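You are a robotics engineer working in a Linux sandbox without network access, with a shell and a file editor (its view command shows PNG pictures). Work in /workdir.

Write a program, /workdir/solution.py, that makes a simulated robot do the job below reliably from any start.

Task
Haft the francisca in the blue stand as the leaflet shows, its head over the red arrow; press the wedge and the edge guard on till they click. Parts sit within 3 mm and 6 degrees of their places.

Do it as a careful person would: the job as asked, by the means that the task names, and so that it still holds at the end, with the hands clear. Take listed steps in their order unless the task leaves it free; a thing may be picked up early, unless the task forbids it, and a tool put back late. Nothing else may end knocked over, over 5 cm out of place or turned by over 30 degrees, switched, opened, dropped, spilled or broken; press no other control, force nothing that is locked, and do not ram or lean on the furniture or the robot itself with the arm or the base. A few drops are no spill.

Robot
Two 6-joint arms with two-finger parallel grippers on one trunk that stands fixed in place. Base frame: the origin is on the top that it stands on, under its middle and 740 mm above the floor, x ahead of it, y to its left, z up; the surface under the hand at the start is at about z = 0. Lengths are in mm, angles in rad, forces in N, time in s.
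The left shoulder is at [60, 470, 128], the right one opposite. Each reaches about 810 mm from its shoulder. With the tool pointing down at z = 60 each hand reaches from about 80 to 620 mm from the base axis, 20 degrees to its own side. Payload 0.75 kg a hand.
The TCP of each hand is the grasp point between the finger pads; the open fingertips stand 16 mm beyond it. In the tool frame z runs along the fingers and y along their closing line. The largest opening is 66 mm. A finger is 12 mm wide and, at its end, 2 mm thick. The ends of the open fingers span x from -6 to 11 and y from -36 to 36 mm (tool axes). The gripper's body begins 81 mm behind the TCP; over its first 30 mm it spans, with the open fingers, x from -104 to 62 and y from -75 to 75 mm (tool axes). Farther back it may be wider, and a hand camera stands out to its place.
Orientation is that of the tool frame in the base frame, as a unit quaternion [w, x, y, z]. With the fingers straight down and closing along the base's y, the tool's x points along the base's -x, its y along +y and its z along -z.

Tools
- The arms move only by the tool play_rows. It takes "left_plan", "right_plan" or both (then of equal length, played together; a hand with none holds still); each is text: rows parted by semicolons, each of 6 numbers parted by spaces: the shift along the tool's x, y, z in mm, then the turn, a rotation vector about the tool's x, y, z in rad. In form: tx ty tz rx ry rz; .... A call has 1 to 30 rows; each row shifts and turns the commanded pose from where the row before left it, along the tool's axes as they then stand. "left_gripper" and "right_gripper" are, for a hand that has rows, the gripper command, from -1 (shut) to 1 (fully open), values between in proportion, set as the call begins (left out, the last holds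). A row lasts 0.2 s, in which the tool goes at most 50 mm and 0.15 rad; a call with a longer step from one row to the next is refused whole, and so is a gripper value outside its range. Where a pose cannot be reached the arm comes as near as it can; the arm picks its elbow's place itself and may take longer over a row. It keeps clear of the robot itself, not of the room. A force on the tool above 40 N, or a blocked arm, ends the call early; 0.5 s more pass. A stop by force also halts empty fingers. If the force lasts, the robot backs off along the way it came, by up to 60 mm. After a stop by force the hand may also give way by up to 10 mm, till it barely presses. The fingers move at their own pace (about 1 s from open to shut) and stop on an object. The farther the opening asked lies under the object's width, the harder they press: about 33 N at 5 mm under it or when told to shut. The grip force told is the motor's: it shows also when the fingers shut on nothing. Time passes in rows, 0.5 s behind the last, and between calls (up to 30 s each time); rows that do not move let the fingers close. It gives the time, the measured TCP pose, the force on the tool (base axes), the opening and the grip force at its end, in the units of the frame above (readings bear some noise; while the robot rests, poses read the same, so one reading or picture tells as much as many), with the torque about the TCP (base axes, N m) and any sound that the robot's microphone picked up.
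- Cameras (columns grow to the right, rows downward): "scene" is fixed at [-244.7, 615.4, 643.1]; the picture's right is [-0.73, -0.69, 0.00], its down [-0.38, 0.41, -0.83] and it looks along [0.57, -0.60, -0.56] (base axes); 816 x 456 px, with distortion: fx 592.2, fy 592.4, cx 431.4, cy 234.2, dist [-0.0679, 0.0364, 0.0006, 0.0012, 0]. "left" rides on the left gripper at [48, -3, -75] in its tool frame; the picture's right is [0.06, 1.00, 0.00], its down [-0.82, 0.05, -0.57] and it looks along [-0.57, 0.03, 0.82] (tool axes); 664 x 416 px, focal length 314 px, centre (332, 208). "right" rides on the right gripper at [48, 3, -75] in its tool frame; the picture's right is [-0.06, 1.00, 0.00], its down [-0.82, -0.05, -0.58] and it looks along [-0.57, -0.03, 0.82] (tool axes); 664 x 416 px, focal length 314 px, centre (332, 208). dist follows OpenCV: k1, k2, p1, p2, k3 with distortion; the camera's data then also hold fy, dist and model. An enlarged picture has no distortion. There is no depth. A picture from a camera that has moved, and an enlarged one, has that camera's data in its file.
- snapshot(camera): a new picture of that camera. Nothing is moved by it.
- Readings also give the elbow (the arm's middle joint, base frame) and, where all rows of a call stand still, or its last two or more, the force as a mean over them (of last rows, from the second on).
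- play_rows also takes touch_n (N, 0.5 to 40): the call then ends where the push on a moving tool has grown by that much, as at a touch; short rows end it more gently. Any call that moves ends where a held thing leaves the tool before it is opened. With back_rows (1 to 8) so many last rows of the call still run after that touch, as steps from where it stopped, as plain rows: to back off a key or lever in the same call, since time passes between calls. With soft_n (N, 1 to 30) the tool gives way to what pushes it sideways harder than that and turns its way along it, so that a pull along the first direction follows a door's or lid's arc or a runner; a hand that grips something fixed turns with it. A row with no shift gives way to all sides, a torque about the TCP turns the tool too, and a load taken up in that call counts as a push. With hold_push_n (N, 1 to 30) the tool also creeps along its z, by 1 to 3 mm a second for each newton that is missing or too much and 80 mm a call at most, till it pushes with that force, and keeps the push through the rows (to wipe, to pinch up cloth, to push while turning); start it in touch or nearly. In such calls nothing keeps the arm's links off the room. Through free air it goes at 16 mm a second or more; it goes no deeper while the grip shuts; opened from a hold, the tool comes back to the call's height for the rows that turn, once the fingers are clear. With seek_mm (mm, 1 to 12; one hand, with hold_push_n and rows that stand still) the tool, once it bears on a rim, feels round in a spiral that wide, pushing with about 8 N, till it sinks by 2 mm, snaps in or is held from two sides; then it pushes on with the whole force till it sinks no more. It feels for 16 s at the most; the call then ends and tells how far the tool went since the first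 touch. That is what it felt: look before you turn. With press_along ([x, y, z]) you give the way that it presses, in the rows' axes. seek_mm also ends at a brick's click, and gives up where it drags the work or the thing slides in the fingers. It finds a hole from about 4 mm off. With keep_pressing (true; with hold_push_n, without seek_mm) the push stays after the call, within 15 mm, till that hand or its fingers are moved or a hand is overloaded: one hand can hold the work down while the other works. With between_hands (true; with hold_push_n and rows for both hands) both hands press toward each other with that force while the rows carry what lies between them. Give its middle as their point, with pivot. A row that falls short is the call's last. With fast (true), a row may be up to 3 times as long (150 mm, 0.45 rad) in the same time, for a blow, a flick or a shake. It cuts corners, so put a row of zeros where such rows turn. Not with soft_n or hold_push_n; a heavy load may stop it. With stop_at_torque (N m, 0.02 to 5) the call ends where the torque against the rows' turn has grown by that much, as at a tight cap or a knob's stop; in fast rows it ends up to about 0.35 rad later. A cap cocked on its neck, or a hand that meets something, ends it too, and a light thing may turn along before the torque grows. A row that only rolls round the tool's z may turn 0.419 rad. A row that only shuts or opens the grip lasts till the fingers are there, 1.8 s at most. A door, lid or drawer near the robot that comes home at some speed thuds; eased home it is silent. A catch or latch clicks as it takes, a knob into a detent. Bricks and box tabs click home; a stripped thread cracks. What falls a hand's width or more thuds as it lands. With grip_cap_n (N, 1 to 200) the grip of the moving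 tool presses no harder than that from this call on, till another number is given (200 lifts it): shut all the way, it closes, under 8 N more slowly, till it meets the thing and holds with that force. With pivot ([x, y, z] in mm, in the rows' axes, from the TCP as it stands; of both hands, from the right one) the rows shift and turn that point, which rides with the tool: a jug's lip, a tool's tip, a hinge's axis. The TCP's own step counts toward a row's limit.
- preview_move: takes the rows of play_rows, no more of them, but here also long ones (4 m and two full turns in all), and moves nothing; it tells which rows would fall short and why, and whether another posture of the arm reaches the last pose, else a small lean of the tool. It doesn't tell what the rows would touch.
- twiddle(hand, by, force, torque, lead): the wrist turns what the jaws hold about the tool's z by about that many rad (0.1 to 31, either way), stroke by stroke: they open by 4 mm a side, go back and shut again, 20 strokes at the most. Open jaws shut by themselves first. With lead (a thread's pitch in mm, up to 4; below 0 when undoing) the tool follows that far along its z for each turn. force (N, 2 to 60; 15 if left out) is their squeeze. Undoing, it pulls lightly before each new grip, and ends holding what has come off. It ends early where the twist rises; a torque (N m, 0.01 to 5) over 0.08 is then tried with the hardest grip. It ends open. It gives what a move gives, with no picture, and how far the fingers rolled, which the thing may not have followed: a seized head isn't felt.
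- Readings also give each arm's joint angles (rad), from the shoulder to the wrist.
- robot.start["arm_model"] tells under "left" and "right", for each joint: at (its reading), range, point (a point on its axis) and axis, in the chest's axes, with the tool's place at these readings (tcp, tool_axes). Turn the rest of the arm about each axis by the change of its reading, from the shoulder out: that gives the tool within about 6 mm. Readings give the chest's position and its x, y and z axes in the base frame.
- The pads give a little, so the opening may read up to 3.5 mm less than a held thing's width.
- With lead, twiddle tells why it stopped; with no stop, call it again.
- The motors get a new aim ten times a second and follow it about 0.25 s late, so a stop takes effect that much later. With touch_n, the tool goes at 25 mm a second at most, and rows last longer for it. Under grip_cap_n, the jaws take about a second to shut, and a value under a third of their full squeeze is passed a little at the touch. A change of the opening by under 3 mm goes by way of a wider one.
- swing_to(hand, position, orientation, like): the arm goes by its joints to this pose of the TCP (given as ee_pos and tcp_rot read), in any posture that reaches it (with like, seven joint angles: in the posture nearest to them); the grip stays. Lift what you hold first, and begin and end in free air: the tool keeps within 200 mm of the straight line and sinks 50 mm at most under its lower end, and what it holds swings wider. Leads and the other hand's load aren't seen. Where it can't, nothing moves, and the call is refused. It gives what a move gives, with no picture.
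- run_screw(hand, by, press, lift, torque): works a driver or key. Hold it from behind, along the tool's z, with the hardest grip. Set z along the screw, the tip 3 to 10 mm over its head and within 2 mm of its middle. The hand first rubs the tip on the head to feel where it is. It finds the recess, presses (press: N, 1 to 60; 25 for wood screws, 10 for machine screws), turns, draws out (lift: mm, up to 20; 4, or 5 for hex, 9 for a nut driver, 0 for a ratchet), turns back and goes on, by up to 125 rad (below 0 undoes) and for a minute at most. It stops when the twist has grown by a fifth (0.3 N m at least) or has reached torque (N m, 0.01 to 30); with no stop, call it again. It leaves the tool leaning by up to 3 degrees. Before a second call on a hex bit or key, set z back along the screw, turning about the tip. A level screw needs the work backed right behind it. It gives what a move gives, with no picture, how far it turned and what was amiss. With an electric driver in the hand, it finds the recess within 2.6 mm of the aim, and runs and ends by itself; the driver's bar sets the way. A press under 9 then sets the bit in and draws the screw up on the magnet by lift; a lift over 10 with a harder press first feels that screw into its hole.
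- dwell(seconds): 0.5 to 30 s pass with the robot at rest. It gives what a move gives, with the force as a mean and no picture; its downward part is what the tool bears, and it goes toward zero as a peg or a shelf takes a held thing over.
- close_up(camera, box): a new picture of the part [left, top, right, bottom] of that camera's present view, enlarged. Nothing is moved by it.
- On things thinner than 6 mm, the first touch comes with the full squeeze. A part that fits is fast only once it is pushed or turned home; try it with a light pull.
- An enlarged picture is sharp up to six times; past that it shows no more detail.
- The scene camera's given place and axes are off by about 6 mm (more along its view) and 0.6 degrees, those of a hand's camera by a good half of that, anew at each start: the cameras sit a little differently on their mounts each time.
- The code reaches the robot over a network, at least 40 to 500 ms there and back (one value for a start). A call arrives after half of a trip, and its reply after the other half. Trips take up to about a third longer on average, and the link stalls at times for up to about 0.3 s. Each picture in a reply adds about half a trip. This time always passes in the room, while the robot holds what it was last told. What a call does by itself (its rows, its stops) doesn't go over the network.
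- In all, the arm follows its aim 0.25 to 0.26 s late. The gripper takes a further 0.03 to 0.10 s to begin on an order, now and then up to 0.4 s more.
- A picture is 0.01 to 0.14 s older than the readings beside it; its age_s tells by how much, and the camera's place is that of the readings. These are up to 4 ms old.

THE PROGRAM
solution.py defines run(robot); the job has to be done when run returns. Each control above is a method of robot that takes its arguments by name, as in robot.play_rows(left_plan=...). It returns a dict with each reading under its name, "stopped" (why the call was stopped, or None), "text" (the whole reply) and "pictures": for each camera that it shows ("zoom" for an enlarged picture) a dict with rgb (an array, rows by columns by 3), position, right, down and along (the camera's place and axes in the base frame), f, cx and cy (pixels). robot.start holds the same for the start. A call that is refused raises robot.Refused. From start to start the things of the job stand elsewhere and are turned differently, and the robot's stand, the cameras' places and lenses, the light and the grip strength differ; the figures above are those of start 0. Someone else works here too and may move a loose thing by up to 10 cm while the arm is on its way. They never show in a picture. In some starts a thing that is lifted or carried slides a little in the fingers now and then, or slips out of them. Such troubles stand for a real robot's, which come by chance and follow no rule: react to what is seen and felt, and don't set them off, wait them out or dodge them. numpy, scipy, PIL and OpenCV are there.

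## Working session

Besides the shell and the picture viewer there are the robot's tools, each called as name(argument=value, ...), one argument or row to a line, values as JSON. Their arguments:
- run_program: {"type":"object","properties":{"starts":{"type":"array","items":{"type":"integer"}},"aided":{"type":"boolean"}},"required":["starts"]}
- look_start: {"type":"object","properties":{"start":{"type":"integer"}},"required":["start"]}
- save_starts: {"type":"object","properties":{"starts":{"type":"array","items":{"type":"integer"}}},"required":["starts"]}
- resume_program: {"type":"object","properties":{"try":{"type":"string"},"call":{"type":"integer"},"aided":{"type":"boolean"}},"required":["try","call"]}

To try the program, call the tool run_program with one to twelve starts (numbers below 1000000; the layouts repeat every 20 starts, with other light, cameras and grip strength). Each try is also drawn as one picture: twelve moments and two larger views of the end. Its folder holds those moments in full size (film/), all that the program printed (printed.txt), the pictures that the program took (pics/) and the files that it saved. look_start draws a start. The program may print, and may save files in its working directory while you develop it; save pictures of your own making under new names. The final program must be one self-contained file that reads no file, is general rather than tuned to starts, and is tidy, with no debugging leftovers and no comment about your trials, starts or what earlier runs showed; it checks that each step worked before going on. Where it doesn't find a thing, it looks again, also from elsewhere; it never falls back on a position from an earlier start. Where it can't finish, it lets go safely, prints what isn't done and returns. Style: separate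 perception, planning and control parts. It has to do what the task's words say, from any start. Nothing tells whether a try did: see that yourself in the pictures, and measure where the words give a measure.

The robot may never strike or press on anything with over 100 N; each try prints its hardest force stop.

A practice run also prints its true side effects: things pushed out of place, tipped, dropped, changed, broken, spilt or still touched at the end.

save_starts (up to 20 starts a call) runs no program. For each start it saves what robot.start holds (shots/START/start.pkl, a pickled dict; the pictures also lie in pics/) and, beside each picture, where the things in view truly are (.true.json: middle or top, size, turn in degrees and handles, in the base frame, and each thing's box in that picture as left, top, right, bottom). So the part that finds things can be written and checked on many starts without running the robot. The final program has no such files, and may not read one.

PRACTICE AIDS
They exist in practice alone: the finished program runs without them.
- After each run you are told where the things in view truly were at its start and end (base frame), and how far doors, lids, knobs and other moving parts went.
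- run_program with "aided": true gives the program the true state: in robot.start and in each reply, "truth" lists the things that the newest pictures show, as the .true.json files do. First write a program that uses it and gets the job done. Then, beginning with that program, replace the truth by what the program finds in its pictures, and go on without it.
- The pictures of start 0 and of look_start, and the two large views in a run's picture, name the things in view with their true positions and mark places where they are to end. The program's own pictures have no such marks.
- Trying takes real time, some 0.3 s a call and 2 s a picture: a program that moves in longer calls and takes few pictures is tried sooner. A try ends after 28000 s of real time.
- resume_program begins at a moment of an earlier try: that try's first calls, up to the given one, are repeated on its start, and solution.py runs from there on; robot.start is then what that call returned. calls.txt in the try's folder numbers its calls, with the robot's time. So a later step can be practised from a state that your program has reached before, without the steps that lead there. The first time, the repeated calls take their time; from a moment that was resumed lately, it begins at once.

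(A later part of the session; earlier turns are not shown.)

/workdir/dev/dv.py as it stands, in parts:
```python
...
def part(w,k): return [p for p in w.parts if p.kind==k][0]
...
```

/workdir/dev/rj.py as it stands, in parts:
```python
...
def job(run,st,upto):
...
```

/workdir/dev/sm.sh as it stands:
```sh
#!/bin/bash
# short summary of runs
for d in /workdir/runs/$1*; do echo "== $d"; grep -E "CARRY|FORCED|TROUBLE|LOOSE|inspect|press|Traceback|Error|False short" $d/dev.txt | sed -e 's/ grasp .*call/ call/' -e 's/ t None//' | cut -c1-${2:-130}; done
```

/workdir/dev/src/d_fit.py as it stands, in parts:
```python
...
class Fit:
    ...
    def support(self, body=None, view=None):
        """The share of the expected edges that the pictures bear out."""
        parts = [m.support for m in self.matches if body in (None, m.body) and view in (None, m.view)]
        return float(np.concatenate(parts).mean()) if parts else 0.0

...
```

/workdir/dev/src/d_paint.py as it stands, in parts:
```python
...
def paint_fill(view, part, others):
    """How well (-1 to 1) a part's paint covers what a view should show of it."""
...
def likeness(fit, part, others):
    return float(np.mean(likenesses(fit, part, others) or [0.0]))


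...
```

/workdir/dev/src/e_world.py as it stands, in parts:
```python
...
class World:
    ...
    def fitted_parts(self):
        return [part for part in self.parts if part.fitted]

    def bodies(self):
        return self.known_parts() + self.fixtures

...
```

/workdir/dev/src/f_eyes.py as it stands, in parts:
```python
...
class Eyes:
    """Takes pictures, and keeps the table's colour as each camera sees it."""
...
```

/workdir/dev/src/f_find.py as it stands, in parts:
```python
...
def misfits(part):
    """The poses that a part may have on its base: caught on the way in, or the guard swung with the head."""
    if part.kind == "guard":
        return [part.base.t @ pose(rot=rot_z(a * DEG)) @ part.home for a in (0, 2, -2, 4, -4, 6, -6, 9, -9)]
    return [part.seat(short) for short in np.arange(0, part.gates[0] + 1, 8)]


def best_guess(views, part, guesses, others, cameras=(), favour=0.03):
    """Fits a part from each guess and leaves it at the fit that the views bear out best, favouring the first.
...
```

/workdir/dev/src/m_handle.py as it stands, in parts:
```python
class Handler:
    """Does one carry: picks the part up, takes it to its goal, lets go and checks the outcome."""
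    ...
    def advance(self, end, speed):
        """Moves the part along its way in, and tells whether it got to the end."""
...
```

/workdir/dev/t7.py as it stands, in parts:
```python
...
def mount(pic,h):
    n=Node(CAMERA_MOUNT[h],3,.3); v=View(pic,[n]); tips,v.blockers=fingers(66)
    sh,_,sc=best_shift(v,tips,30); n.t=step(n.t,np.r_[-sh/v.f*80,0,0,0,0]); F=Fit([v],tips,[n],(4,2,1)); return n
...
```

```bash
cd /workdir/dev; nproc; free -m; grep -h "calls" /workdir/runs/055*/printed.txt; cat src/d_fit.py
```

```text
2
               total        used        free      shared  buff/cache   available
Mem:            3984         378        3406          13         444        3606
Swap:              0           0           0
calls 432 real 609 cpu 114
calls 367 real 560 cpu 105
calls 431 real 631 cpu 108
calls 391 real 593 cpu 108
calls 448 real 650 cpu 129
calls 448 real 653 cpu 138
calls 416 real 602 cpu 114
calls 506 real 733 cpu 132


# ======================================================================================
# Perception: fitting the models to the edges in pictures
# ======================================================================================

UNDER_TABLE = -7.0


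class Node:
    """A pose in a chain of poses, with a Gaussian prior."""

    def __init__(self, t, mm=1.0, deg=1.0):
        self.t = t.copy()
        self.expect(t, mm, deg)

    def expect(self, t, mm, deg, pivot=None):
        """Sets the prior, with its spreads along and about the axes of the node before it, at a pivot."""
        axes = np.kron(np.eye(2), t[:3, :3])
        if pivot is not None:
            axes[:3, 3:] = cross(t[:3, :3].T, pivot - t[:3, 3]).T
        self.prior = t.copy()
        self.info = axes.T @ np.diag(1 / np.r_[np.ones(3) * mm, np.ones(3) * deg * DEG] ** 2) @ axes


def chain_pose(chain):
    t = np.eye(4)
    for node in chain:
        t = t @ node.t
    return t


class Body:
    """A mesh at the end of a chain of nodes."""

    def __init__(self, mesh, *chain):
        self.mesh, self.chain = mesh, list(chain)

    @property
    def t(self):
        return chain_pose(self.chain)


class View:
    """A picture without distortion, its camera's chain of nodes, and what blocks the sight."""

    def __init__(self, picture, chain, blockers=()):
        rgb = picture["rgb"]
        self.f, self.centre = float(picture["f"]), np.array([picture["cx"], picture["cy"]], float) - 0.5
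        if "dist" in picture:
            k = np.array([[self.f, 0, self.centre[0]], [0, picture["fy"], self.centre[1]], [0, 0, 1]])
            new = k.copy()
            new[1, 1] = self.f
            rgb = cv2.undistort(rgb, k, np.array(picture["dist"], float), None, new)
        self.rgb, self.size = rgb, np.array(rgb.shape[1::-1])
        self.smooth = cv2.GaussianBlur(rgb.astype(np.float32), (0, 0), 0.8)
        self.chain, self.blockers, self.table = list(chain), list(blockers), None

    @property
    def t(self):
        return chain_pose(self.chain)

    def paints(self):
        return paint_chances(self.smooth, self.table).astype(np.float16)

    def sample(self, layer, points):
        """A layer's values where these points show, 0 outside the picture."""
        pixels, depth = self.project(points)
        at = np.rint(np.clip(pixels, 0, self.size - 1)).astype(int)
        return layer[..., at[..., 1], at[..., 0]] * (self.inside(pixels) & (depth > 20))

    def freeze(self, node):
        """Keeps the view usable after the robot has moved on, with its camera at this node."""
        self.chain, self.blockers = [node], [Body(body.mesh, Node(body.t)) for body in self.blockers]
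        return self

    def pixels(self, local):
        return local[..., :2] / np.maximum(local[..., 2:], 1.0) * self.f + self.centre

    def project(self, points):
        local = apply(inv(self.t), points)
        return self.pixels(local), local[..., 2]

    def rays(self, pixels):
        local = (np.asarray(pixels, float) - self.centre) / self.f
        return np.concatenate([local, np.ones_like(local[..., :1])], -1) @ self.t[:3, :3].T

    def on_level(self, pixels, z):
        d, origin = self.rays(pixels), self.t[:3, 3]
        return origin + d * ((z - origin[2]) / np.minimum(d[..., 2], -1e-3))[..., None]

    def inside(self, pixels, border=0):
        return ((pixels >= border) & (pixels <= self.size - 1 - border)).all(-1)

    def may_show(self, body):
        pixel, depth = self.project(apply(body.t, body.mesh.middle))
        if depth < body.mesh.radius * 1.2:
            return depth > -body.mesh.radius
        return bool(self.inside(pixel, -1.5 * self.f * body.mesh.radius / (depth - body.mesh.radius)))

    def facing(self, body):
        """A body's points in the camera's axes, and which of its triangles face the camera."""
        rel = inv(self.t) @ body.t
        return apply(rel, body.mesh.v), body.mesh.normal @ inv(rel)[:3, 3] > body.mesh.offset

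    def triangles(self, bodies):
        found = [np.zeros((0, 3, 3))]
        for body in bodies:
            if self.may_show(body):
                local, front = self.facing(body)
                found.append(local[body.mesh.f[front]])
        return np.vstack(found)

    def shows(self, points, bodies=(), border=4):
        local = apply(inv(self.t), points)
        seen = (local[:, 2] > 20) & (points[:, 2] > UNDER_TABLE) & self.inside(self.pixels(local), border)
        seen[seen] = ~hidden(local[seen], self.triangles([*bodies, *self.blockers]))
        return seen


def hidden(points, triangles, slack=1.0):
    """Which points (camera axes) lie more than slack behind one of the triangles."""
    if not len(points) or not len(triangles):
        return np.zeros(len(points), bool)
    flat = points[:, :2] / points[:, 2:]
    depth = triangles[:, :, 2]
    corner = triangles[:, :, :2] / np.maximum(depth, 1.0)[:, :, None]
    near = (depth.max(1) > 0) & (depth.min(1) < points[:, 2].max())
    near &= (depth.min(1) < 1) | ((corner.max(1) > flat.min(0)) & (corner.min(1) < flat.max(0))).all(1)
    a, b, c = (triangles[near, i] for i in range(3))
    sides = [cross(b, a), cross(c, b), cross(a, c)]
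    rays = (points / np.linalg.norm(points, axis=1, keepdims=True)).astype(np.float32)
    within = rays @ sides[0].T.astype(np.float32) >= 0
    for side in sides[1:]:
        within &= rays @ side.T.astype(np.float32) >= 0
    i, k = np.nonzero(within)
    normal = sum(sides)[k]
    reach = (normal * a[k]).sum(1) / np.maximum((normal * rays[i]).sum(1), 1e-9)
    out = np.zeros(len(points), bool)
    out[i[reach < np.linalg.norm(points[i], axis=1) - slack]] = True
    return out


def edge_points(view, body, triangles, count):
    """Points on a body's visible edges (camera axes), their normals in the picture, their edges, their spacing."""
    mesh = body.mesh
    local, front = view.facing(body)
    fronts = front[mesh.sides].sum(1)
    edges = np.nonzero(((fronts == 1) | (fronts == 2) & mesh.sharp) & (local[mesh.edges, 2] > 10).all(1))[0]
    a, b = local[mesh.edges[edges, 0]], local[mesh.edges[edges, 1]]
    pa, pb = view.pixels(a), view.pixels(b)
    keep = ((np.maximum(pa, pb) > 0) & (np.minimum(pa, pb) < view.size)).all(1)
    edges, a, b, along = edges[keep], a[keep], b[keep], (pb - pa)[keep]
    length = np.linalg.norm(along, axis=1) + 1e-9
    total = np.minimum(length, view.size[0]).sum()
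    if total < 10:
        return np.zeros((0, 3)), np.zeros((0, 2)), edges[:0], 1.0
    spacing = max(total / count, 2.5)
    ends = np.cumsum(length)
    at = np.arange(spacing / 2, ends[-1], spacing)
    k = np.searchsorted(ends, at)
    share = ((ends[k] - at) / length[k])[:, None]
    points = a[k] * share + b[k] * (1 - share)
    normals = along[k][:, ::-1] * [1, -1] / length[k, None]
    seen = view.inside(view.pixels(points), 3) & (apply(view.t, points)[:, 2] > UNDER_TABLE)
    seen[seen] = ~hidden(points[seen], triangles)
    return points[seen], normals[seen], edges[k[seen]], spacing


def edge_peaks(view, pixels, normals, reach, keep=4):
    """Offsets along the normals, and strengths (0 to 1), of the picture's edges near these pixels."""
    stride = max(1.0, reach / 30)
    offsets = np.arange(-np.ceil(reach / stride) - 2, np.ceil(reach / stride) + 3) * stride
    line = pixels[:, None] + normals[:, None] * offsets[None, :, None]
    profile = 0
    for side in (-2.0, 0.0, 2.0):
        at = (line + normals[:, None, ::-1] * [side, -side]).astype(np.float32)
        profile = profile + cv2.remap(view.smooth, at, None, cv2.INTER_LINEAR, borderMode=cv2.BORDER_REPLICATE) / 3
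    slope = np.linalg.norm(profile[:, 2:] - profile[:, :-2], axis=2) / 2
    slope *= 80 / (30 + profile[:, 1:-1].mean(2))
    before, mid, after = slope[:, :-2], slope[:, 1:-1], slope[:, 2:]
    power = np.where((mid >= before) & (mid > after), mid ** 2 / (mid ** 2 + 9.0), 0)
    fine = offsets[2:-2] + stride * np.clip((after - before) / (2 * (2 * mid - before - after) + 1e-6), -0.5, 0.5)
    best = np.argsort(-power, axis=1)[:, :keep]
    return np.take_along_axis(fine, best, 1), np.take_along_axis(power, best, 1)


class Match:
    """The edges of one body in one view, with how they move with the free nodes and as the body swells."""

    def __init__(self, view, body, triangles, free, reach_mm, count):
        self.view, self.body = view, body
        self.points, self.normals, edges, spacing = edge_points(view, body, triangles, count)
        self.count = len(self.points)
        if not self.count:
            return
        p, n = self.points, self.normals
        self.scale = view.f / np.median(p[:, 2])
        self.lengths = spacing * p[:, 2] / view.f
        self.reach = float(np.clip(reach_mm * self.scale, 3, 90))
        self.offsets, self.power = edge_peaks(view, view.pixels(p), n, self.reach)
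        self.noise = 0.5 + 0.06 * self.scale
        self.weight = min(1.0, spacing / 25) / (0.35 ** 2 + (0.12 * self.scale) ** 2)
        camera = view.t
        pull = np.c_[n, -(n * p[:, :2]).sum(1) / p[:, 2]] * (view.f / p[:, 2:]) @ camera[:3, :3].T
        world = apply(camera, p)
        self.swell, self.swelling = 0.0, (pull @ body.t[:3, :3] * body.mesh.outward[edges]).sum(1) * body.mesh.slack
        self.jac = np.zeros((self.count, 6 * len(free)))
        for sign, chain in ((1, body.chain), (-1, view.chain)):
            frame = np.eye(4)
            for node in chain:
                frame = frame @ node.t
                if node in free:
                    k, g = 6 * free.index(node), pull @ frame[:3, :3]
                    self.jac[:, k:k + 6] += sign * np.c_[g, cross(apply(inv(frame), world), g)]

    def equations(self, change, width):
        """The normal equations for the nodes' change, at a tolerance from 1 (wide) to 0 (tight)."""
        sigma = self.noise * (max(self.reach / 2, self.noise) / self.noise) ** width
        moved = self.jac @ change
        miss = (self.offsets - (moved + self.swell * self.swelling)[:, None]) / sigma
        like = self.power * np.exp(-0.5 * miss ** 2)
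        total = like.sum(1)
        self.support = like.max(1)
        want = (like * self.offsets).sum(1) / (total + 1e-9)
        weight = self.weight * total / (total + 0.25) * (self.noise / sigma) ** 0.7
        share = weight * self.swelling / (weight @ self.swelling ** 2 + 1)
        self.swell = share @ (want - moved)
        weighted = self.jac.T * weight - np.outer(self.jac.T @ (weight * self.swelling), share)
        return weighted @ self.jac, weighted @ want


class Fit:
    """Moves the free nodes so that the bodies' edges fall on the edges in the views."""

    def __init__(self, views, bodies, free, reaches=(6, 3, 1.2), others=(), count=260):
        self.free = free = list(free)
        for reach in reaches:
            self.matches = []
            for view in views:
                triangles = view.triangles(dict.fromkeys([*bodies, *others, *view.blockers]))
                found = [Match(view, b, triangles, free, reach, count) for b in bodies if view.may_show(b)]
                self.matches += [m for m in found if m.count]
            prior = np.zeros((6 * len(free),) * 2)
            for k, node in enumerate(free):
                prior[6 * k:6 * k + 6, 6 * k:6 * k + 6] = node.info
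            home = np.concatenate([gap(node.t, node.prior) for node in free] + [[]])
            change = np.zeros(len(home))
            for width in (1, 0.85, 0.7, 0.55, 0.4, 0.25, 0.1, 0, 0):
                self.info, pull = prior, prior @ home
                for m in self.matches:
                    info, want = m.equations(change, width)
                    self.info, pull = self.info + info, pull + want
                change = np.linalg.solve(self.info, pull)
            for k, node in enumerate(free):
                node.t = step(node.t, change[6 * k:6 * k + 6])

    def support(self, body=None, view=None):
        """The share of the expected edges that the pictures bear out."""
        parts = [m.support for m in self.matches if body in (None, m.body) and view in (None, m.view)]
        return float(np.concatenate(parts).mean()) if parts else 0.0

    def seen(self, body=None, view=None):
        return sum(m.count for m in self.matches if body in (None, m.body) and view in (None, m.view))

    def found(self, view, bodies, point, radius):
        """The length of these bodies' edges near a point that a view bears out."""
        return sum((m.support * m.lengths)[np.linalg.norm(apply(view.t, m.points) - point, axis=1) < radius].sum()
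                   for m in self.matches if m.view is view and m.body in bodies)

    def covariance(self, node):
        k = 6 * self.free.index(node)
        return np.linalg.inv(self.info)[k:k + 6, k:k + 6]


def direction_bins(normals, roll=0.0):
    return np.rint((np.arctan2(normals[:, 1], normals[:, 0]) + roll) * 8 / np.pi).astype(int) % 8


def edge_maps(view, shrink):
    """How strong the picture's edges are in each of eight directions, at a reduced size."""
    small = cv2.resize(view.smooth, None, fx=1 / shrink, fy=1 / shrink, interpolation=cv2.INTER_AREA)
    gx, gy = (cv2.Sobel(small, cv2.CV_32F, *d) / 8 for d in ((1, 0), (0, 1)))
    gain = (80 / (30 + small.mean(2))) ** 2
    xx, xy, yy = ((a * b).sum(2) * gain for a, b in ((gx, gx), (gx, gy), (gy, gy)))
    maps = []
    for a in np.arange(8) * np.pi / 8:
        across = np.cos(a) ** 2 * xx + np.sin(2 * a) * xy + np.sin(a) ** 2 * yy
        strength = np.maximum(across - 3 * (xx + yy - across), 0)
        strength = cv2.dilate((strength / (strength + 12)).astype(np.float32), np.ones((2, 2)))
        maps.append(cv2.GaussianBlur(strength, (0, 0), 0.8))
    return np.array(maps)


def best_shift(view, bodies, span, rolls=(0.0,), others=(), shrink=2.0):
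    """The shift (pixels) and roll of the picture that lay the bodies' edges best on its edges."""
    triangles = view.triangles(dict.fromkeys([*bodies, *others, *view.blockers]))
    found = [edge_points(view, b, triangles, 200) for b in bodies if view.may_show(b)]
    if sum(len(f[0]) for f in found) < 20:
        return np.zeros(2), 0.0, 0.0
    pixels = view.pixels(np.vstack([f[0] for f in found])) - view.centre
    normals = np.vstack([f[1] for f in found])
    n = int(np.ceil(span / shrink))
    maps = edge_maps(view, shrink)
    maps = np.pad(maps, ((0, 0), (2 * n, 2 * n), (2 * n, 2 * n)), constant_values=0.2)
    grid = np.arange(-n, n + 1)
    doubt = 0.04 * (grid[:, None] ** 2 + grid ** 2) / n ** 2
    best = (np.zeros(2), 0.0, -1.0)
    for roll in rolls:
        at = np.rint((pixels @ rot_z(roll)[:2, :2].T + view.centre + 0.5) / shrink - 0.5).astype(int) + n
        at = np.clip(at, 0, np.array(maps.shape[:0:-1]) - 2 * n - 1)
        bins = direction_bins(normals, roll)
        score = sum(maps[k, v:v + 2 * n + 1, u:u + 2 * n + 1] for k, (u, v) in zip(bins, at)) / len(at) - doubt
        v, u = np.unravel_index(score.argmax(), score.shape)
        if score[v, u] > best[2]:
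            best = (np.array([u - n, v - n]) * shrink, roll, float(score[v, u]))
    return best
```

```bash
cd /workdir/dev; cat > t120.py <<'EOF'
"""per-view likenesses at inspect, for the part and for the (absent) next one"""
from rj import *
import copy
def rows(fit,part,bodies,views):
    out=[]
    for v in views:
        m=[m for m in fit.matches if m.body is part and m.view is v]
        out.append('%.2f/%5.2f/%3d/%3.0f'%(m[0].support.mean(),paint_fill(v,part,bodies),m[0].count,m[0].lengths.sum()) if m else '-')
    return '  '.join(out)
meas=Eyes.measure; ins=Handler.inspect; last={}
def m2(e,views,bodies,nodes):
    f=meas(e,views,bodies,nodes); last['f']=(f,views,bodies)
    if last.get('on') and nodes: last['row']=rows(f,bodies[0],bodies,views)+' L %.2f'%likeness(f,bodies[0],bodies)
    return f
Eyes.measure=m2
def i2(h):
    last['on']=True; x=ins(h); last['on']=False; f,views,bodies=last['f']
    print('POS',RUN,'%-6s'%h.part.kind,x,last['row'],flush=True)
    w=h.world; k=w.parts.index(h.part)
    if k<7:
        w2,v2=copy.deepcopy((w,views),{id(m):m for m in list(MESHES.values())+list(FIXTURES.values())})
        w2.parts[k].fitted=True; p=w2.parts[k+1]; e=Eyes(None,w2); b=[p]+w2.fitted_parts(); p.mount()
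        best_guess(v2,p,misfits(p),b,favour=0.05); f=meas(e,v2,b,[x.node for x in b])
        print('NEG',RUN,'%-6s'%p.kind,'    ',rows(f,p,b,v2),'L %.2f'%likeness(f,p,b),flush=True)
    return x
Handler.inspect=i2
for RUN in sys.argv[1:]:
    d=glob.glob(f'/workdir/runs/{RUN}*')[0]
    st=[tuple(map(int,l.split()[1::2])) for l in open(d+'/dev.txt') if l.startswith('STATE')]
    for (k,n),(k2,n2) in zip(st,st[1:]+[(0,9999)]):
        if k==1: continue
        j=job(RUN,k,n2); j.survey.earlier={}
        try: j.advance()
        except (Stop,Exception) as e: print('stop',k,type(e).__name__,e)
EOF
grep -n "def misfits" -A14 src/f_find.py; grep -n "def best_guess" -A24 src/f_find.py
(python t120.py 055_start257 055_start241 055_start242 055_start245 055_start252 055_start253 > t120.out 2>&1 &) ; ./sm.sh 055_start241 170 | tail -22; grep -n "CARRY wedge" -A40 /workdir/runs/055_start241/dev.txt | cut -c1-220 | head -60
```

```text
442:def misfits(part):
443-    """The poses that a part may have on its base: caught on the way in, or the guard swung with the head."""
444-    if part.kind == "guard":
445-        return [part.base.t @ pose(rot=rot_z(a * DEG)) @ part.home for a in (0, 2, -2, 4, -4, 6, -6, 9, -9)]
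446-    return [part.seat(short) for short in np.arange(0, part.gates[0] + 1, 8)]
447-
448-
449-def best_guess(views, part, guesses, others, cameras=(), favour=0.03):
450-    """Fits a part from each guess and leaves it at the fit that the views bear out best, favouring the first.
451-
452-    A guess gains nothing by lying outside a view that shows the first one.
453-    """
454-    found, starts, node, count = [], [camera.t for camera in cameras], part.node, 0
455-    for k, t in enumerate(guesses):
456-        node.t = node.prior = inv(chain_pose(part.chain[:-1])) @ t
449:def best_guess(views, part, guesses, others, cameras=(), favour=0.03):
450-    """Fits a part from each guess and leaves it at the fit that the views bear out best, favouring the first.
451-
452-    A guess gains nothing by lying outside a view that shows the first one.
453-    """
454-    found, starts, node, count = [], [camera.t for camera in cameras], part.node, 0
455-    for k, t in enumerate(guesses):
456-        node.t = node.prior = inv(chain_pose(part.chain[:-1])) @ t
457-        scores = likenesses(Fit(views, [part], [node, *cameras], (7, 4, 2, 1.2), others, 160), part, others)
458-        count = count if k else len(scores)
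459-        score = float(np.mean(scores + [0.4] * (count - len(scores)) or [0.0]))
460-        found.append((score + favour * (k == 0), score, node.t, node.t if k else node.prior))
461-        for camera, start in zip(cameras, starts):
462-            camera.t = start
463-    _, score, node.t, node.prior = max(found, key=first)
464-    return score
465-
466-
467-def grounded(t, mesh):
468-    """A mesh's pose t, lowered onto the table."""
469-    return shifted(t, -apply(t, mesh.v)[:, 2].min() * Z)
470-
471-
472-def lay_flat(world, part):
473-    """Sets a part down flat where it is nearly so, has even ground and leans on no other part."""
CARRY grip left cost 0.2 spot None w 38 open 60 back 50 call 161
  press 2 short 0.2 off 1.0 turn 0.9 [-0.1 -1.8  6.4] []
  inspect True short 0.4 off 0.4 turn 0.1 twists [-1.2 -2.1  0.1]
CARRY ring left cost 4.0 spot None w 36 open 58 back 50 call 204
  press 2 short 0.6 off 2.0 turn 0.7 [ 0.2 -2.4  8.5] []
  inspect True short -0.1 off 0.3 turn 1.7 twists [-0.  -2.2  0.5  0.7]
CARRY collar left cost 0.7 spot None w 26 open 48 back 50 call 244
  press 2 short 0.2 off 1.9 turn 1.1 [ 2.6 -3.5  7.8] []
  inspect True short -0.7 off 0.7 turn 1.0 twists [-0.3 -2.2  0.1  0.7  0.5]
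CARRY head right cost 1.2 spot None w 12 open 34 back 50 call 281
  press 2 short 1.4 off 3.2 turn 1.3 [7.2 5.9 8. ] []
  inspect True short -0.2 off 0.2 turn 1.8 twists [-0.7 -2.2  0.1  0.8  0.3 -0.1]
CARRY wedge right cost 1.8 spot None w 20 open 42 back 50 call 326
  !! TROUBLE the wedge does not lie in the fingers as it should call 337
  press 2 short -0.4 off 1.4 turn 0.8 [-3.5 -6.5  8.9] []
  !! TROUBLE the wedge was put down aslant call 347
CARRY wedge right cost 1.6 spot None w 20 open 42 back 50 call 362
  press 3 short -1.0 off 1.0 turn 0.5 [-1.2 -8.9  3.9] ['snap']
  inspect True short -0.6 off 0.2 turn 0.4 twists [-0.8 -2.2  0.   0.8  0.6  0.3 -0.4]
CARRY guard right cost 0.0 spot None w 15 open 37 back 50 call 393
  press 3 short -5.3 off 2.3 turn 0.2 [-5.5 -7.4  0.9] ['snap', 'snap']
  inspect True short -0.3 off 0.3 turn 0.9 twists [-0.7 -2.2  0.2  0.7  0.6  0.7  0.   0.1]
235:CARRY wedge right cost 1.8 spot None w 20 open 42 back 50 grasp [ 0.  -5.9 42.5] call 326 t None
236-  travel right [ 265. -224.   72.] err 1.6 call 328
237-   fit 49 wedge [0.89] E[ 3.4  1.7 -0.4] y0 t5/1 L 1.15 arm 0.3/0.1
238-   fit 50 wedge [0.96] E[ 3.9  1.7 -0.9] y-0 t1/1 L 1.21 arm 0.3/0.1
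239-  take [ 0.5 -0.3  0.1  0.1  0.2  0.3] width 19.6
240-   hold 51 1.08 [0.1 1.6 0.1 3.9 0.9 0.1] 19.6 E[ 4.   1.6 -0.7] y1 t5/2
241-  !! TROUBLE the wedge does not lie in the fingers as it should call 337
242-  travel right [143. -44.  81.] err 1.5 call 340
243-   hold 52 1.06 [ 0.   0.3 -0.2 -0.3 -0.  -0. ] 19.5 E[ 3.1  2.8 -0.4] y0 t5/1
244-  press 2 short -0.4 off 1.4 turn 0.8 [-3.5 -6.5  8.9] []
245-  !! TROUBLE the wedge was put down aslant call 347
246-STATE 10 call 347
247-  travel right [ 423. -408.  349.] err 3.5 call 348
248-  travel left [250.  71. 298.] err 1.7 call 351
249-  locate left True [-0.4 -0.9 -0.1  0.   0.  -0.1]
250-  travel left [425. 407. 348.] err 2.0 call 354
251-  travel right [ -62. -188.  179.] err 2.2 call 356
252-  locate right False [-0. -0.  0.  0. -0.  0.]
253-  travel right [ 110. -142.  300.] err 1.8 call 359
254-  locate right True [-0.1  0.8 -0.2  0.   0.1  0. ]
255-  identify 1 [154. -54.   6.] 2 True
256- found 
257-    guard [ 121.2 -137.8   13.3] E[ 3.2  2.2 -0.7] y0 t0/0 stand [368.2  31.7   0. ] call 362
258:CARRY wedge right cost 1.6 spot None w 20 open 42 back 50 grasp [ -0.  -17.   32.5] call 362 t None
259-  travel right [  68. -166.   77.] err 1.9 call 364
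260-   fit 53 wedge [0.93] E[2.1 0.7 0.5] y-0 t87/86 L 1.16 arm 1.1/0.6
261-  travel right [157. -60.  70.] err 0.7 call 366
262-   fit 54 wedge [0.71] E[2.9 1.1 0.2] y0 t87/86 L 0.96 arm 1.3/0.1
263-   fit 55 wedge [0.75] E[3.  1.4 0.2] y-0 t87/86 L 1.00 arm 0.2/0.1
264-  take [-1.2  1.9  3.5 -0.5 -0.1 -0.1] width 19.4
265-   hold 56 1.08 [ 2.  -0.3 -0.5  0.7 -0.5 -0.1] 19.4 E[ 3.4  1.  -0. ] y-0 t86/86
266-  travel right [356.  24. 331.] err 1.7 call 377
267-  travel left [404. 179. 308.] err 1.3 call 378
268-  locate left True [ 0.1  0.1 -0.  -0.  -0.2 -0. ]
269-   hold  0.88 [-0.  -0.6  0.6  1.   0.2  0. ] 19.4 E[4.3 1.2 0.1] y-0 t2/1
270-   fit 57 wedge [0.68 0.74 0.69] E[ 4.1  0.9 -0. ] y-0 t1/1 haft [0.48 0.51 0.65] E[3.6 0.5 0.7] y-1 t1/1 L 0.94 arm 0.2/0.2 0.4/0.2
271-   blind None [(94, 241), (81, 240), (83, 305)]
272-  measure gate 25.0 short 42.9 off 0.5 turn 0.5 lean 0
273-  aligned 4 short 42.9 off 0.5 turn 0.5
274-  advance 13.0 True short 13.9 off 0.6 turn 0.4 [-1.4  1.2  3.5]
275-  press 3 short -1.0 off 1.0 turn 0.5 [-1.2 -8.9  3.9] ['snap']
276-   fit 58 wedge [0.62 0.76 0.77] E[4.2 2.5 0. ] y-0 t1/1 haft [0.59 0.65 0.69] E[3.6 1.6 1.1] y-1 t1/1 L 0.97 arm 0.8/0.3 1.7/0.3
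277-  inspect True short -0.6 off 0.2 turn 0.4 twists [-0.8 -2.2  0.   0.8  0.6  0.3 -0.4]
278-STATE 11 call 393
279-CARRY guard right cost 0.0 spot None w 15 open 37 back 50 grasp [3.5 0.  8. ] call 393 t None
280-  travel left [425. 406. 347.] err 2.9 call 394
281-  travel right [ 124. -137.   70.] err 1.2 call 397
282-   fit 59 guard [0.88] E[ 4.4  1.6 -0.3] y0 t0/0 L 1.20 arm 0.6/0.0
283-   fit 60 guard [0.88] E[ 4.4  1.6 -0.3] y0 t0/0 L 1.21 arm 0.1/0.1
284-  take [ 0.7  0.9  0.8  0.1  0.3 -0.1] width 14.0
285-   hold 61 1.12 [ 0.5  0.7  0.2 -0.1  1.   0. ] 14.0 E[ 5.5  1.1 -0. ] y0 t1/0
286-  travel right [ 368. -147.  250.] err 1.8 call 408
287-  travel left [158. -46. 304.] err 3.0 call 409
288-  locate left False [ 0.  0.  0. -0. -0. -0.]
289-   hold  0.95 [-2.9  0.2  0.9  0.6 -1.1  0.1] 14.0 E[3.3 2.4 1.5] y-11 t89/91
290-   fit 62 guard [0.71 0.57 0.6 ] E[ 3.3 -0.   0.5] y-5 t89/91 head [0.   0.63 0.65] E[ 4.2 -0.5 -0.3] y-1 t2/93 L 0.93 arm 1.2/0.4 1.8/0.4
291-   blind None [(136, 0), (309, 211), (283, 157)]
292-  measure gate 19.0 short 32.6 off 2.4 turn 1.8 lean 0
293-   hold  0.97 [-0.1 -0.1 -0.2 -0.5  0.   0. ] 14.0 E[4.1 0.2 0.8] y2 t87/93
294-   fit 63 guard [0.76 0.57 0.6 ] E[3.8 0.4 0.4] y1 t87/93 head [0.   0.64 0.64] E[ 3.8 -0.3 -0.4] y-0 t2/93 L 0.95 arm 0.6/0.1 0.3/0.1
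```

```bash
cd /workdir/dev; cat src/h_grasp.py
```

```text
LEAST_ROOM, RIM = 2.0, 4.5


def pinches(kind):
    """Where the pads may hold a part: point, closing direction, width, how deep in the jaws, cost."""
    if kind == "head":
        return ([((x, 0, z), Y, 17.9 - 0.124 * x, deep, ((x - 44) / 9) ** 2 + (z - 28) / 12 + (6 - deep) / 10)
                 for x in (44, 50, 56) for z in (28, 33) for deep in (0, 3, 6)]
                + [(NECK[:3, 3], NECK[:3, 2], 26, deep, 0.5 - deep / 3) for deep in (-4, -2, 0)])
    if kind == "wedge":
        return ([((x, 0, 38), Y, 6.3, -3, 2.0 + abs(x) / 4) for x in (-4, 0, 4)]
                + [((0, y, 36), X, 20, deep, 1.0 - deep / 8) for y in (-4, 0, 4) for deep in (-5, 0)])
    if kind == "guard":
        return ([((x, 0, z), Y, 14.8, 0, abs(x) / 15 + z / 10) for x in (-20, 0, 20) for z in (0, 5)]
                + [((x, y, 0), Z, 27.6, 0, 2.0 + abs(x) / 15) for x in (-20, 0, 20) for y in (-4, 4)])
    a, b = MESHES[kind].high[:2] if kind != "haft" else (15, 10.9)
    spots = {"haft": [(z, deep, abs(z - 150) / 40 + cost) for z in (90, 120, 150, 180, 228)
                      for deep, cost in ((8, 0), (2, 0.6), (-3, 3))],
             "ring": [(s * z, deep, cost) for z, deep, cost in ((4.3, 1, 0), (4.5, 0, 0.8), (5.8, 0, 2.5)) for s in (1, -1)],
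             "collar": [(z, deep, abs(z) / 12 + (2 - deep) / 2) for z in (-9, -3, 3, 9) for deep in (2, -1)],
             "grip": [(z, deep, abs(z) / 30 + (5 - deep) / 5) for z in (-36, -18, 0, 18, 36) for deep in (5, 0)]}[kind]
    rolling = {"haft": 8.0, "ring": 0.0}.get(kind, 3.0)
    return [((0, 0, z), rot_z(turn)[:, 0], 2 * np.hypot(a * np.cos(turn), b * np.sin(turn)), deep,
             cost + rolling * np.sin(2 * turn) ** 6 + 0.8 * np.sin(2 * turn) ** 2 + 0.2 * np.cos(turn) ** 2)
            for turn in np.arange(12) * 15 * DEG for z, deep, cost in spots]


def corner_pinches(kind):
    """Pinches that get a tube out of a corner: by its rim, with one finger inside, or by its two ends."""
    a, b, h = MESHES[kind].high - [1.5, 1.5, 0]
    rims = [((a * x, b * y, z), unit([b * x, a * y, 0]), RIM, 0, 6.0)
            for x, y, _ in rot_z(np.arange(12) * 30 * DEG)[:, :, 0] for z in (h - 2, 2 - h)]
    return rims * (kind in TUBES) + [((0, 0, 0), Z, 2 * h, 1 - b, 5.0)] * (kind in ("ring", "collar"))


def approaches(kind, point, closing, width, deep):
    """The tool poses, all round the closing line and either way up, in which the hand can make a pinch."""
    quarter = np.array([0, 12, 24, 34, 45, 55, 68, 80] + [37] * (kind == "ring"))
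    angles = np.unique(np.r_[quarter, 180 - quarter, 180 + quarter, 360 - quarter, 90, 270] % 360) * DEG
    x = Z if abs(closing[2]) < 0.9 else unit(X - closing[0] * closing)
    tools = np.vstack([pose(point, np.c_[x, y, cross(x, y)] @ rot_y(angles)) for y in (closing, -closing)])
    tools, outline = tools @ pose(deep * Z - PAD), PART_POINTS[kind]
    if kind == "head":
        outline = np.vstack([MESHES[kind].v, np.linspace((96, 0, 69.8), (116.5, 0, 80.2), 8)])
    if width == RIM:
        fits = tools[:, 2, 2] * np.sign(point[2]) < -0.9
    else:
        fits = hand_clearance(tools, width + 7, SOLIDS[kind]) > 1.5
    return tools[fits & (clearance(apply(inv(tools), outline), [FINGER_RAIL, *GRIPPER_SOLIDS]) > 2)]


@functools.cache
def grasps(kind):
    """Tool poses in a part's frame at which it can be held, with their widths and costs."""
    found = [(tool, width, cost) for point, closing, width, deep, cost in pinches(kind) + corner_pinches(kind)
             for tool in approaches(kind, point, closing, width, deep)]
    tools, widths, costs = map(np.array, zip(*found))
    if kind == "head":
        costs = costs + 3 * np.maximum(tools[:, 2, 2] + 0.7, 0)     # it swivels in fingers that lie level
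    return tools, widths, costs


def crowding(room):
    """The cost of working with this much room."""
    return np.where(room < LEAST_ROOM, np.inf, np.maximum(18 - room, 0) / 6 + np.maximum(6 - room, 0) * 1.5)


def awkwardness(q):
    return np.where(joint_room(q) < 0, np.inf, np.maximum(0.25 - joint_room(q), 0) * 4)


def screen(side, tools, opening, solids):
    """The cost of each tool pose taken by itself."""
    cost = awkwardness(inverse(side, tools))
    able = np.isfinite(cost)
    if able.any():
        cost[able] += crowding(hand_clearance(tools[able], opening[able], solids, True))
    return cost


def way_room(side, corners, opening, solids):
    """The least room on the tool's straight ways from corner to corner, and their cost."""
    q = inverse(side, np.vstack([line(a, b, 12) for a, b in zip(corners, corners[1:])]))
    room = arm_clearance(side, q, opening, solids, fine=True).min() if smooth(q) else -FAR
    return room, awkwardness(q).max() + crowding(room)


class Carry:
    """A hand, its grasp of a part (as turned by one of its symmetries) and the goal: a spot, or else its seat."""

    def __init__(self, part, spot, side=None, symmetry=None, grasp=None, width=0.0):
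        self.part, self.spot, self.side, self.symmetry, self.grasp, self.width = part, spot, side, symmetry, grasp, width
        self.opening, self.back, self.lean, self.floor, self.cost = OPEN, 0.0, pose(), -np.inf, np.inf

    @property
    def gates(self):
        return self.part.gates if self.spot is None else []

    @property
    def hover(self):
        return (self.gates or [10.0])[0] + 30

    @property
    def out(self):
        """The direction from which the part comes to its goal."""
        return self.goal(1)[:3, 3] - self.goal(0)[:3, 3]

    def goal(self, short):
        """The part's pose this far short of its goal."""
        return self.part.seat(short) if self.spot is None else shifted(self.spot, short * Z)

    def tool(self, short):
        if self.gates and short < self.gates[-1] - 15:
            return self.goal(max(short, self.floor)) @ self.lean @ self.grasp
        return self.goal(short) @ self.grasp

    def mouth(self, t):
        """Points of the part's leading end, for a pose of it."""
        return apply(t, [(x, 0, self.part.mesh.low[2]) for x in ((-40, 40) if self.part.kind == "guard" else (0,))])

    def miss(self):
        """How far the part is short of its goal, how far its leading end is off the way there, and its turn."""
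        goal, out = self.goal(0), self.out
        shifts = self.mouth(self.part.t) - self.mouth(goal)
        return shifts.mean(0) @ out, np.linalg.norm(cross(shifts, out), axis=1).max(), distance(goal, self.part.t)[1]

    def threaded(self):
        """Whether the part is so far on or in the haft that it stays there, and is better taken anew than drawn back."""
        short, off, _ = self.miss()
        depth, play = (12, 5) if self.part.kind == "wedge" else (18, 10)
        return self.part.kind not in ("haft", "guard") and self.spot is None and short < self.gates[-1] - depth and off < play

    def pick_corners(self, start):
        tool = start @ self.grasp
        return [tool @ pose(-self.back * Z), tool, shifted(tool, (self.back + 20) * Z)]

    def place_corners(self, short=0.0):
        return [self.tool(self.hover), self.tool(max(min(self.gates, default=0) - 16, short)), self.tool(short),
                self.tool(short) @ pose(-self.back * Z)]

    def pick_room(self, start, solids):
        """The room and cost of the pick, which should begin well clear of the part itself."""
        corners = self.pick_corners(start)
        room, cost = way_room(self.side, corners, self.opening, solids)
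        return room, cost + max(13 - hand_clearance(corners[0], self.opening, self.part.solids(start)), 0) / 2

    def place_room(self, solids, short=0.0):
        return way_room(self.side, self.place_corners(short), self.width + 10, solids)

    def choose_approach(self, start, solids):
        """Settles how wide the hand opens and from how far it comes. Returns the cost of the whole carry."""
        found = [(np.inf, 0.0, OPEN)]
        for self.back, cost in ((50.0, 0.0), (28.0, 1.0)):
            cost += self.place_room(solids)[1] if min(found)[0] > 3 else np.inf
            for self.opening, extra in ((self.width + 22, 0.0), (self.width + 11, 0.7)) if cost < np.inf else ():
                found.append((cost + extra + self.pick_room(start, solids)[1], self.back, self.opening))
        cost, self.back, self.opening = min(found)
        return cost

    def find_room(self, solids):
        """Tells whether the hand has room at the seat. To that end a ring may lean, and a tube slide the last bit."""
        kind = self.part.kind
        for self.floor in (-np.inf, 5.0, 10.0) if kind in TUBES else (-np.inf,):
            found = []
            for angle in (0, 2, -2, 4, -4) if kind == "ring" else (0,):
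                self.lean = pose(rot=exp_rot(self.grasp[:3, 1] * angle * DEG))
                room = self.place_room(solids, 8.0 * (kind == "wedge"))[0]
                found.append((min(room, 12) - abs(angle) / 2, room, self.lean))
            _, room, self.lean = max(found, key=first)
            if room >= 1:
                return True
        return False


def distrust(part, side, tools):
    """The cost of picking a part up much as in a carry that has failed."""
    return sum(1.5 * ((tools[..., :3, :3] * tool[:3, :3]).sum((-2, -1)) > 2.85)
               * (np.linalg.norm(tools[..., :3, 3] - tool[:3, 3], axis=-1) < 35)
               for hand, tool in part.failed_picks if hand == side)


def plan_carry(part, start, spot, solids, limit=np.inf):
    """The best hand and grasp that pick a part up at start and take it to a spot or its seat, or None."""
    (tools, widths, costs), options, blank = grasps(part.kind), [], Carry(part, spot)
    for side in HANDS:
        picks = costs + awkwardness(inverse(side, start @ tools)) + distrust(part, side, start @ tools)
        able = np.nonzero((picks < limit) & ((start @ tools)[:, 2, 2] < -0.1))[0]
        picks[able] += screen(side, start @ tools[able], widths[able] + 10, solids)
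        able = able[picks[able] < limit]
        for symmetry in SYMMETRIES[part.kind]:
            holds = symmetry @ tools[able]
            cost = picks[able] + screen(side, blank.goal(0) @ holds, widths[able] + 10, solids)
            cost += awkwardness(inverse(side, blank.goal(blank.hover) @ holds))
            options += [(c, side, symmetry, i) for c, i in zip(cost, able) if c < limit]
    best = None
    for rough, side, symmetry, i in sorted(options, key=first)[:60]:
        if best and rough > best.cost + 0.5:
            break
        carry = Carry(part, spot, side, symmetry, symmetry @ tools[i], widths[i])
        carry.cost = costs[i] + distrust(part, side, start @ tools[i]) + carry.choose_approach(start @ symmetry, solids)
        if carry.cost < (best.cost if best else limit):
            best = carry
    return best


class Planner:
    """Chooses the next thing to carry: a part to its seat, or one that is awkward or in the way to a better spot."""

    EASY = 5.5
    STAGES = {"haft": [LYING], "ring": [UPRIGHT], "grip": [UPRIGHT, LYING], "collar": [UPRIGHT],
              "head": [LYING, LYING.T], "wedge": [LYING], "guard": [UPRIGHT, ON_END]}

    def __init__(self, world):
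        self.world = world

    def later(self, part):
        return self.world.parts[self.world.parts.index(part) + 1:]

    def solids_at_turn(self, part, but=None):
        """The solids as they will stand when a part's turn has come."""
        earlier = self.world.parts[:self.world.parts.index(part)]
        return (self.world.fixed_solids() + [s for p in earlier for s in p.solids(p.t if p.fitted else p.seat())]
                + [s for p in self.later(part) if p is not but for s in p.solids()])

    def direct(self, part, start=None, but=None, limit=np.inf):
        return plan_carry(part, part.t if start is None else start, None, self.solids_at_turn(part, but), limit)

    def blockers(self, part):
        """The later parts that lie on a part or on its way into its seat."""
        poses = [*shifted(part.t, np.outer(np.arange(8, 70, 8), Z)), *line(part.seat(part.gates[0] + 30), part.seat())]
        points = apply(np.array(poses), PART_POINTS[part.kind]).reshape(-1, 3)
        return [other for other in self.later(part) if other.kind not in PLACES and clearance(points, other.solids()) < 3]

    def spots(self, part, solids):
        """Some free spots of the table within easy reach, those near the part first."""
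        world, grid = self.world, spread(40, 560, -440, 440, 25, 27, 45)
        room = distances(grid, solids, 110.0)
        reach = np.min([np.abs(np.linalg.norm(grid - SHOULDER[side], axis=1) - 400) for side in HANDS], 0)
        merit = np.minimum(room, 60 + part.mesh.radius) - np.maximum(reach - 50, 0) / 2 - np.linalg.norm(grid - part.t[:3, 3], axis=1) / 30
        able = (room > 30) & (world.ground(grid) == 0) & (np.linalg.norm(grid - world.stand.t[:3, 3], axis=1) > 140)
        found = []
        for spot in grid[able][np.argsort(-merit[able])]:
            if len(found) < 8 and all(np.linalg.norm(spot - other) > 80 for other in found):
                found.append(spot * [1, 1, 0])
        return found

    def set_downs(self, part, rests):
        """Poses in which a part can be set down on the table."""
        yaws = np.array([0, 90, 45, 135, 180, 270, 225, 315])[:8 if part.kind in PLACES else 4] * DEG
        solids = [solid for solid in self.world.solids([part]) if solid is not TABLE]
        for spot, rest, yaw in itertools.product(self.spots(part, solids), rests, yaws):
            rot = rot_z(yaw) @ rest
            t = grounded(pose(spot - rot @ part.mesh.middle, rot), part.mesh)
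            points = apply(t, PART_POINTS[part.kind])
            if clearance(points, solids) > 10 and points[:, 0].min() > -20:
                yield t

    def staging(self, part, rests, limit):
        """The carry to a spot from which the part is easiest to fit, if both moves cost less than limit."""
        best, solids = None, self.world.solids([part])
        for count, spot in enumerate(self.set_downs(part, rests[part.kind])):
            carry = plan_carry(part, part.t, spot, solids, limit)
            onward = carry and self.direct(part, spot, limit=limit)
            if onward:
                best, limit = carry, max(carry.cost, onward.cost)
            if best and limit < self.EASY - 2.5 + count / 8:
                break
        return best

    def find_spot(self, carry):
        """Gives a carry a spot that suits the grasp as it is: in a steady pose, or else as the part is held."""
        part, solids = carry.part, self.world.solids([carry.part])
        steady = sorted((rest @ symmetry[:3, :3] for rest in RESTS[part.kind] for symmetry in SYMMETRIES[part.kind]),
                        key=lambda rest: -rest[2] @ part.t[2, :3])
        for rests, drop in ((steady, 0), (steady, 6), ([part.t[:3, :3]], 0), (steady, 14), ([part.t[:3, :3]], 14)):
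            for spot in self.set_downs(part, rests):
                carry.spot = shifted(spot, drop * Z)
                if carry.place_room(solids)[0] > 5:
                    return True
        return False

    def choose_ring(self, part):
        """Gives the first of the rings' seats to the ring that is easier to fit there."""
        for other in self.later(part):
            if other.kind == part.kind:
                costs = [self.direct(part, t, other) for t in (part.t, other.t)]
                if costs[1] and (not costs[0] or costs[1].cost < costs[0].cost - 0.5):
                    part.trade_places(other)

    def next_carry(self, part):
        """The carry that brings a part nearer to its seat, or None."""
        direct, blockers = self.direct(part), self.blockers(part)
        cost = direct.cost if direct else np.inf
        if cost < self.EASY and not blockers:
            return direct
        near = [other for other in self.later(part) if other.kind not in PLACES and other not in blockers
                and min(clearance(t[None, :3, 3], other.solids(), 200.0) for t in (part.t, part.seat())) < 160]
        blockers += [other for other in near if self.direct(part, but=other, limit=cost - 1.5)]
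        moves = [(other, self.STAGES, np.inf) for other in blockers] + [(part, self.STAGES, cost - 1)]
        moves += [(other, RESTS, np.inf) for other in blockers + [part] + near if direct is None]
        for other, rests, limit in moves:
            carry = other.moves < (2 if direct or other in near else 4) and self.staging(other, rests, limit)
            if carry:
                return carry
        return direct


def camera_tools(arm, target, ranges, pitches, headings):
    """Tool poses from which a hand's camera has the target a little above the finger tips' line."""
    rots = tool_rot(*np.array(list(itertools.product(headings, pitches))).T)
    sight = arm.mount.t[:3, :3] @ unit([0, -0.2, 1])
    return np.vstack([pose(target - rots @ (arm.mount.t[:3, 3] + r * sight), rots) for r in ranges])


def viewpoints(arm, sights, solids, across=None, along=None, rise=0.0, ranges=(190, 240, 300)):
    """Tool poses for looking at some points, best first: clear, across or along a line, and from high enough."""
    target, side = np.mean(sights, 0), arm.side
    tools = camera_tools(arm, target, ranges, np.arange(35, 101, 13) * DEG, np.arange(-180, 180, 15) * DEG)
    q = inverse(side, tools)
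    tools, q = tools[joint_room(q) > 0.05], q[joint_room(q) > 0.05]
    if not len(q):
        return []
    room = arm_clearance(side, q, OPEN, solids)
    tools, q, room = tools[room > 18], q[room > 18], room[room > 18]
    if not len(q):
        return []
    eyes = (tools @ arm.mount.t)[:, :3, 3]
    rays = np.array(sights)[None] - eyes[:, None]
    between = eyes[:, None, None] + rays[:, :, None] * np.linspace(0.2, 0.85, 14)[:, None]
    spans = np.linalg.norm(target - eyes, axis=1)
    cost = 4 * (clearance(between, [solid for solid in solids if solid is not UNSEEN_THINGS]) < 3).mean(1)
    cost += (FAR - room) / 12 + spans / 300 + awkwardness(q) + 0.1 * np.abs(q - arm.posture).sum(1)
    cost += 6 * np.maximum(rise - (eyes - target)[:, 2] / spans, 0) * (rise > 0)
    for direction, weight in ((across, 3), (along, -4)):
        if direction is not None:
            cost += weight * ((target - eyes) @ unit(direction) / spans) ** 2
    return list(tools[np.argsort(cost)])
```

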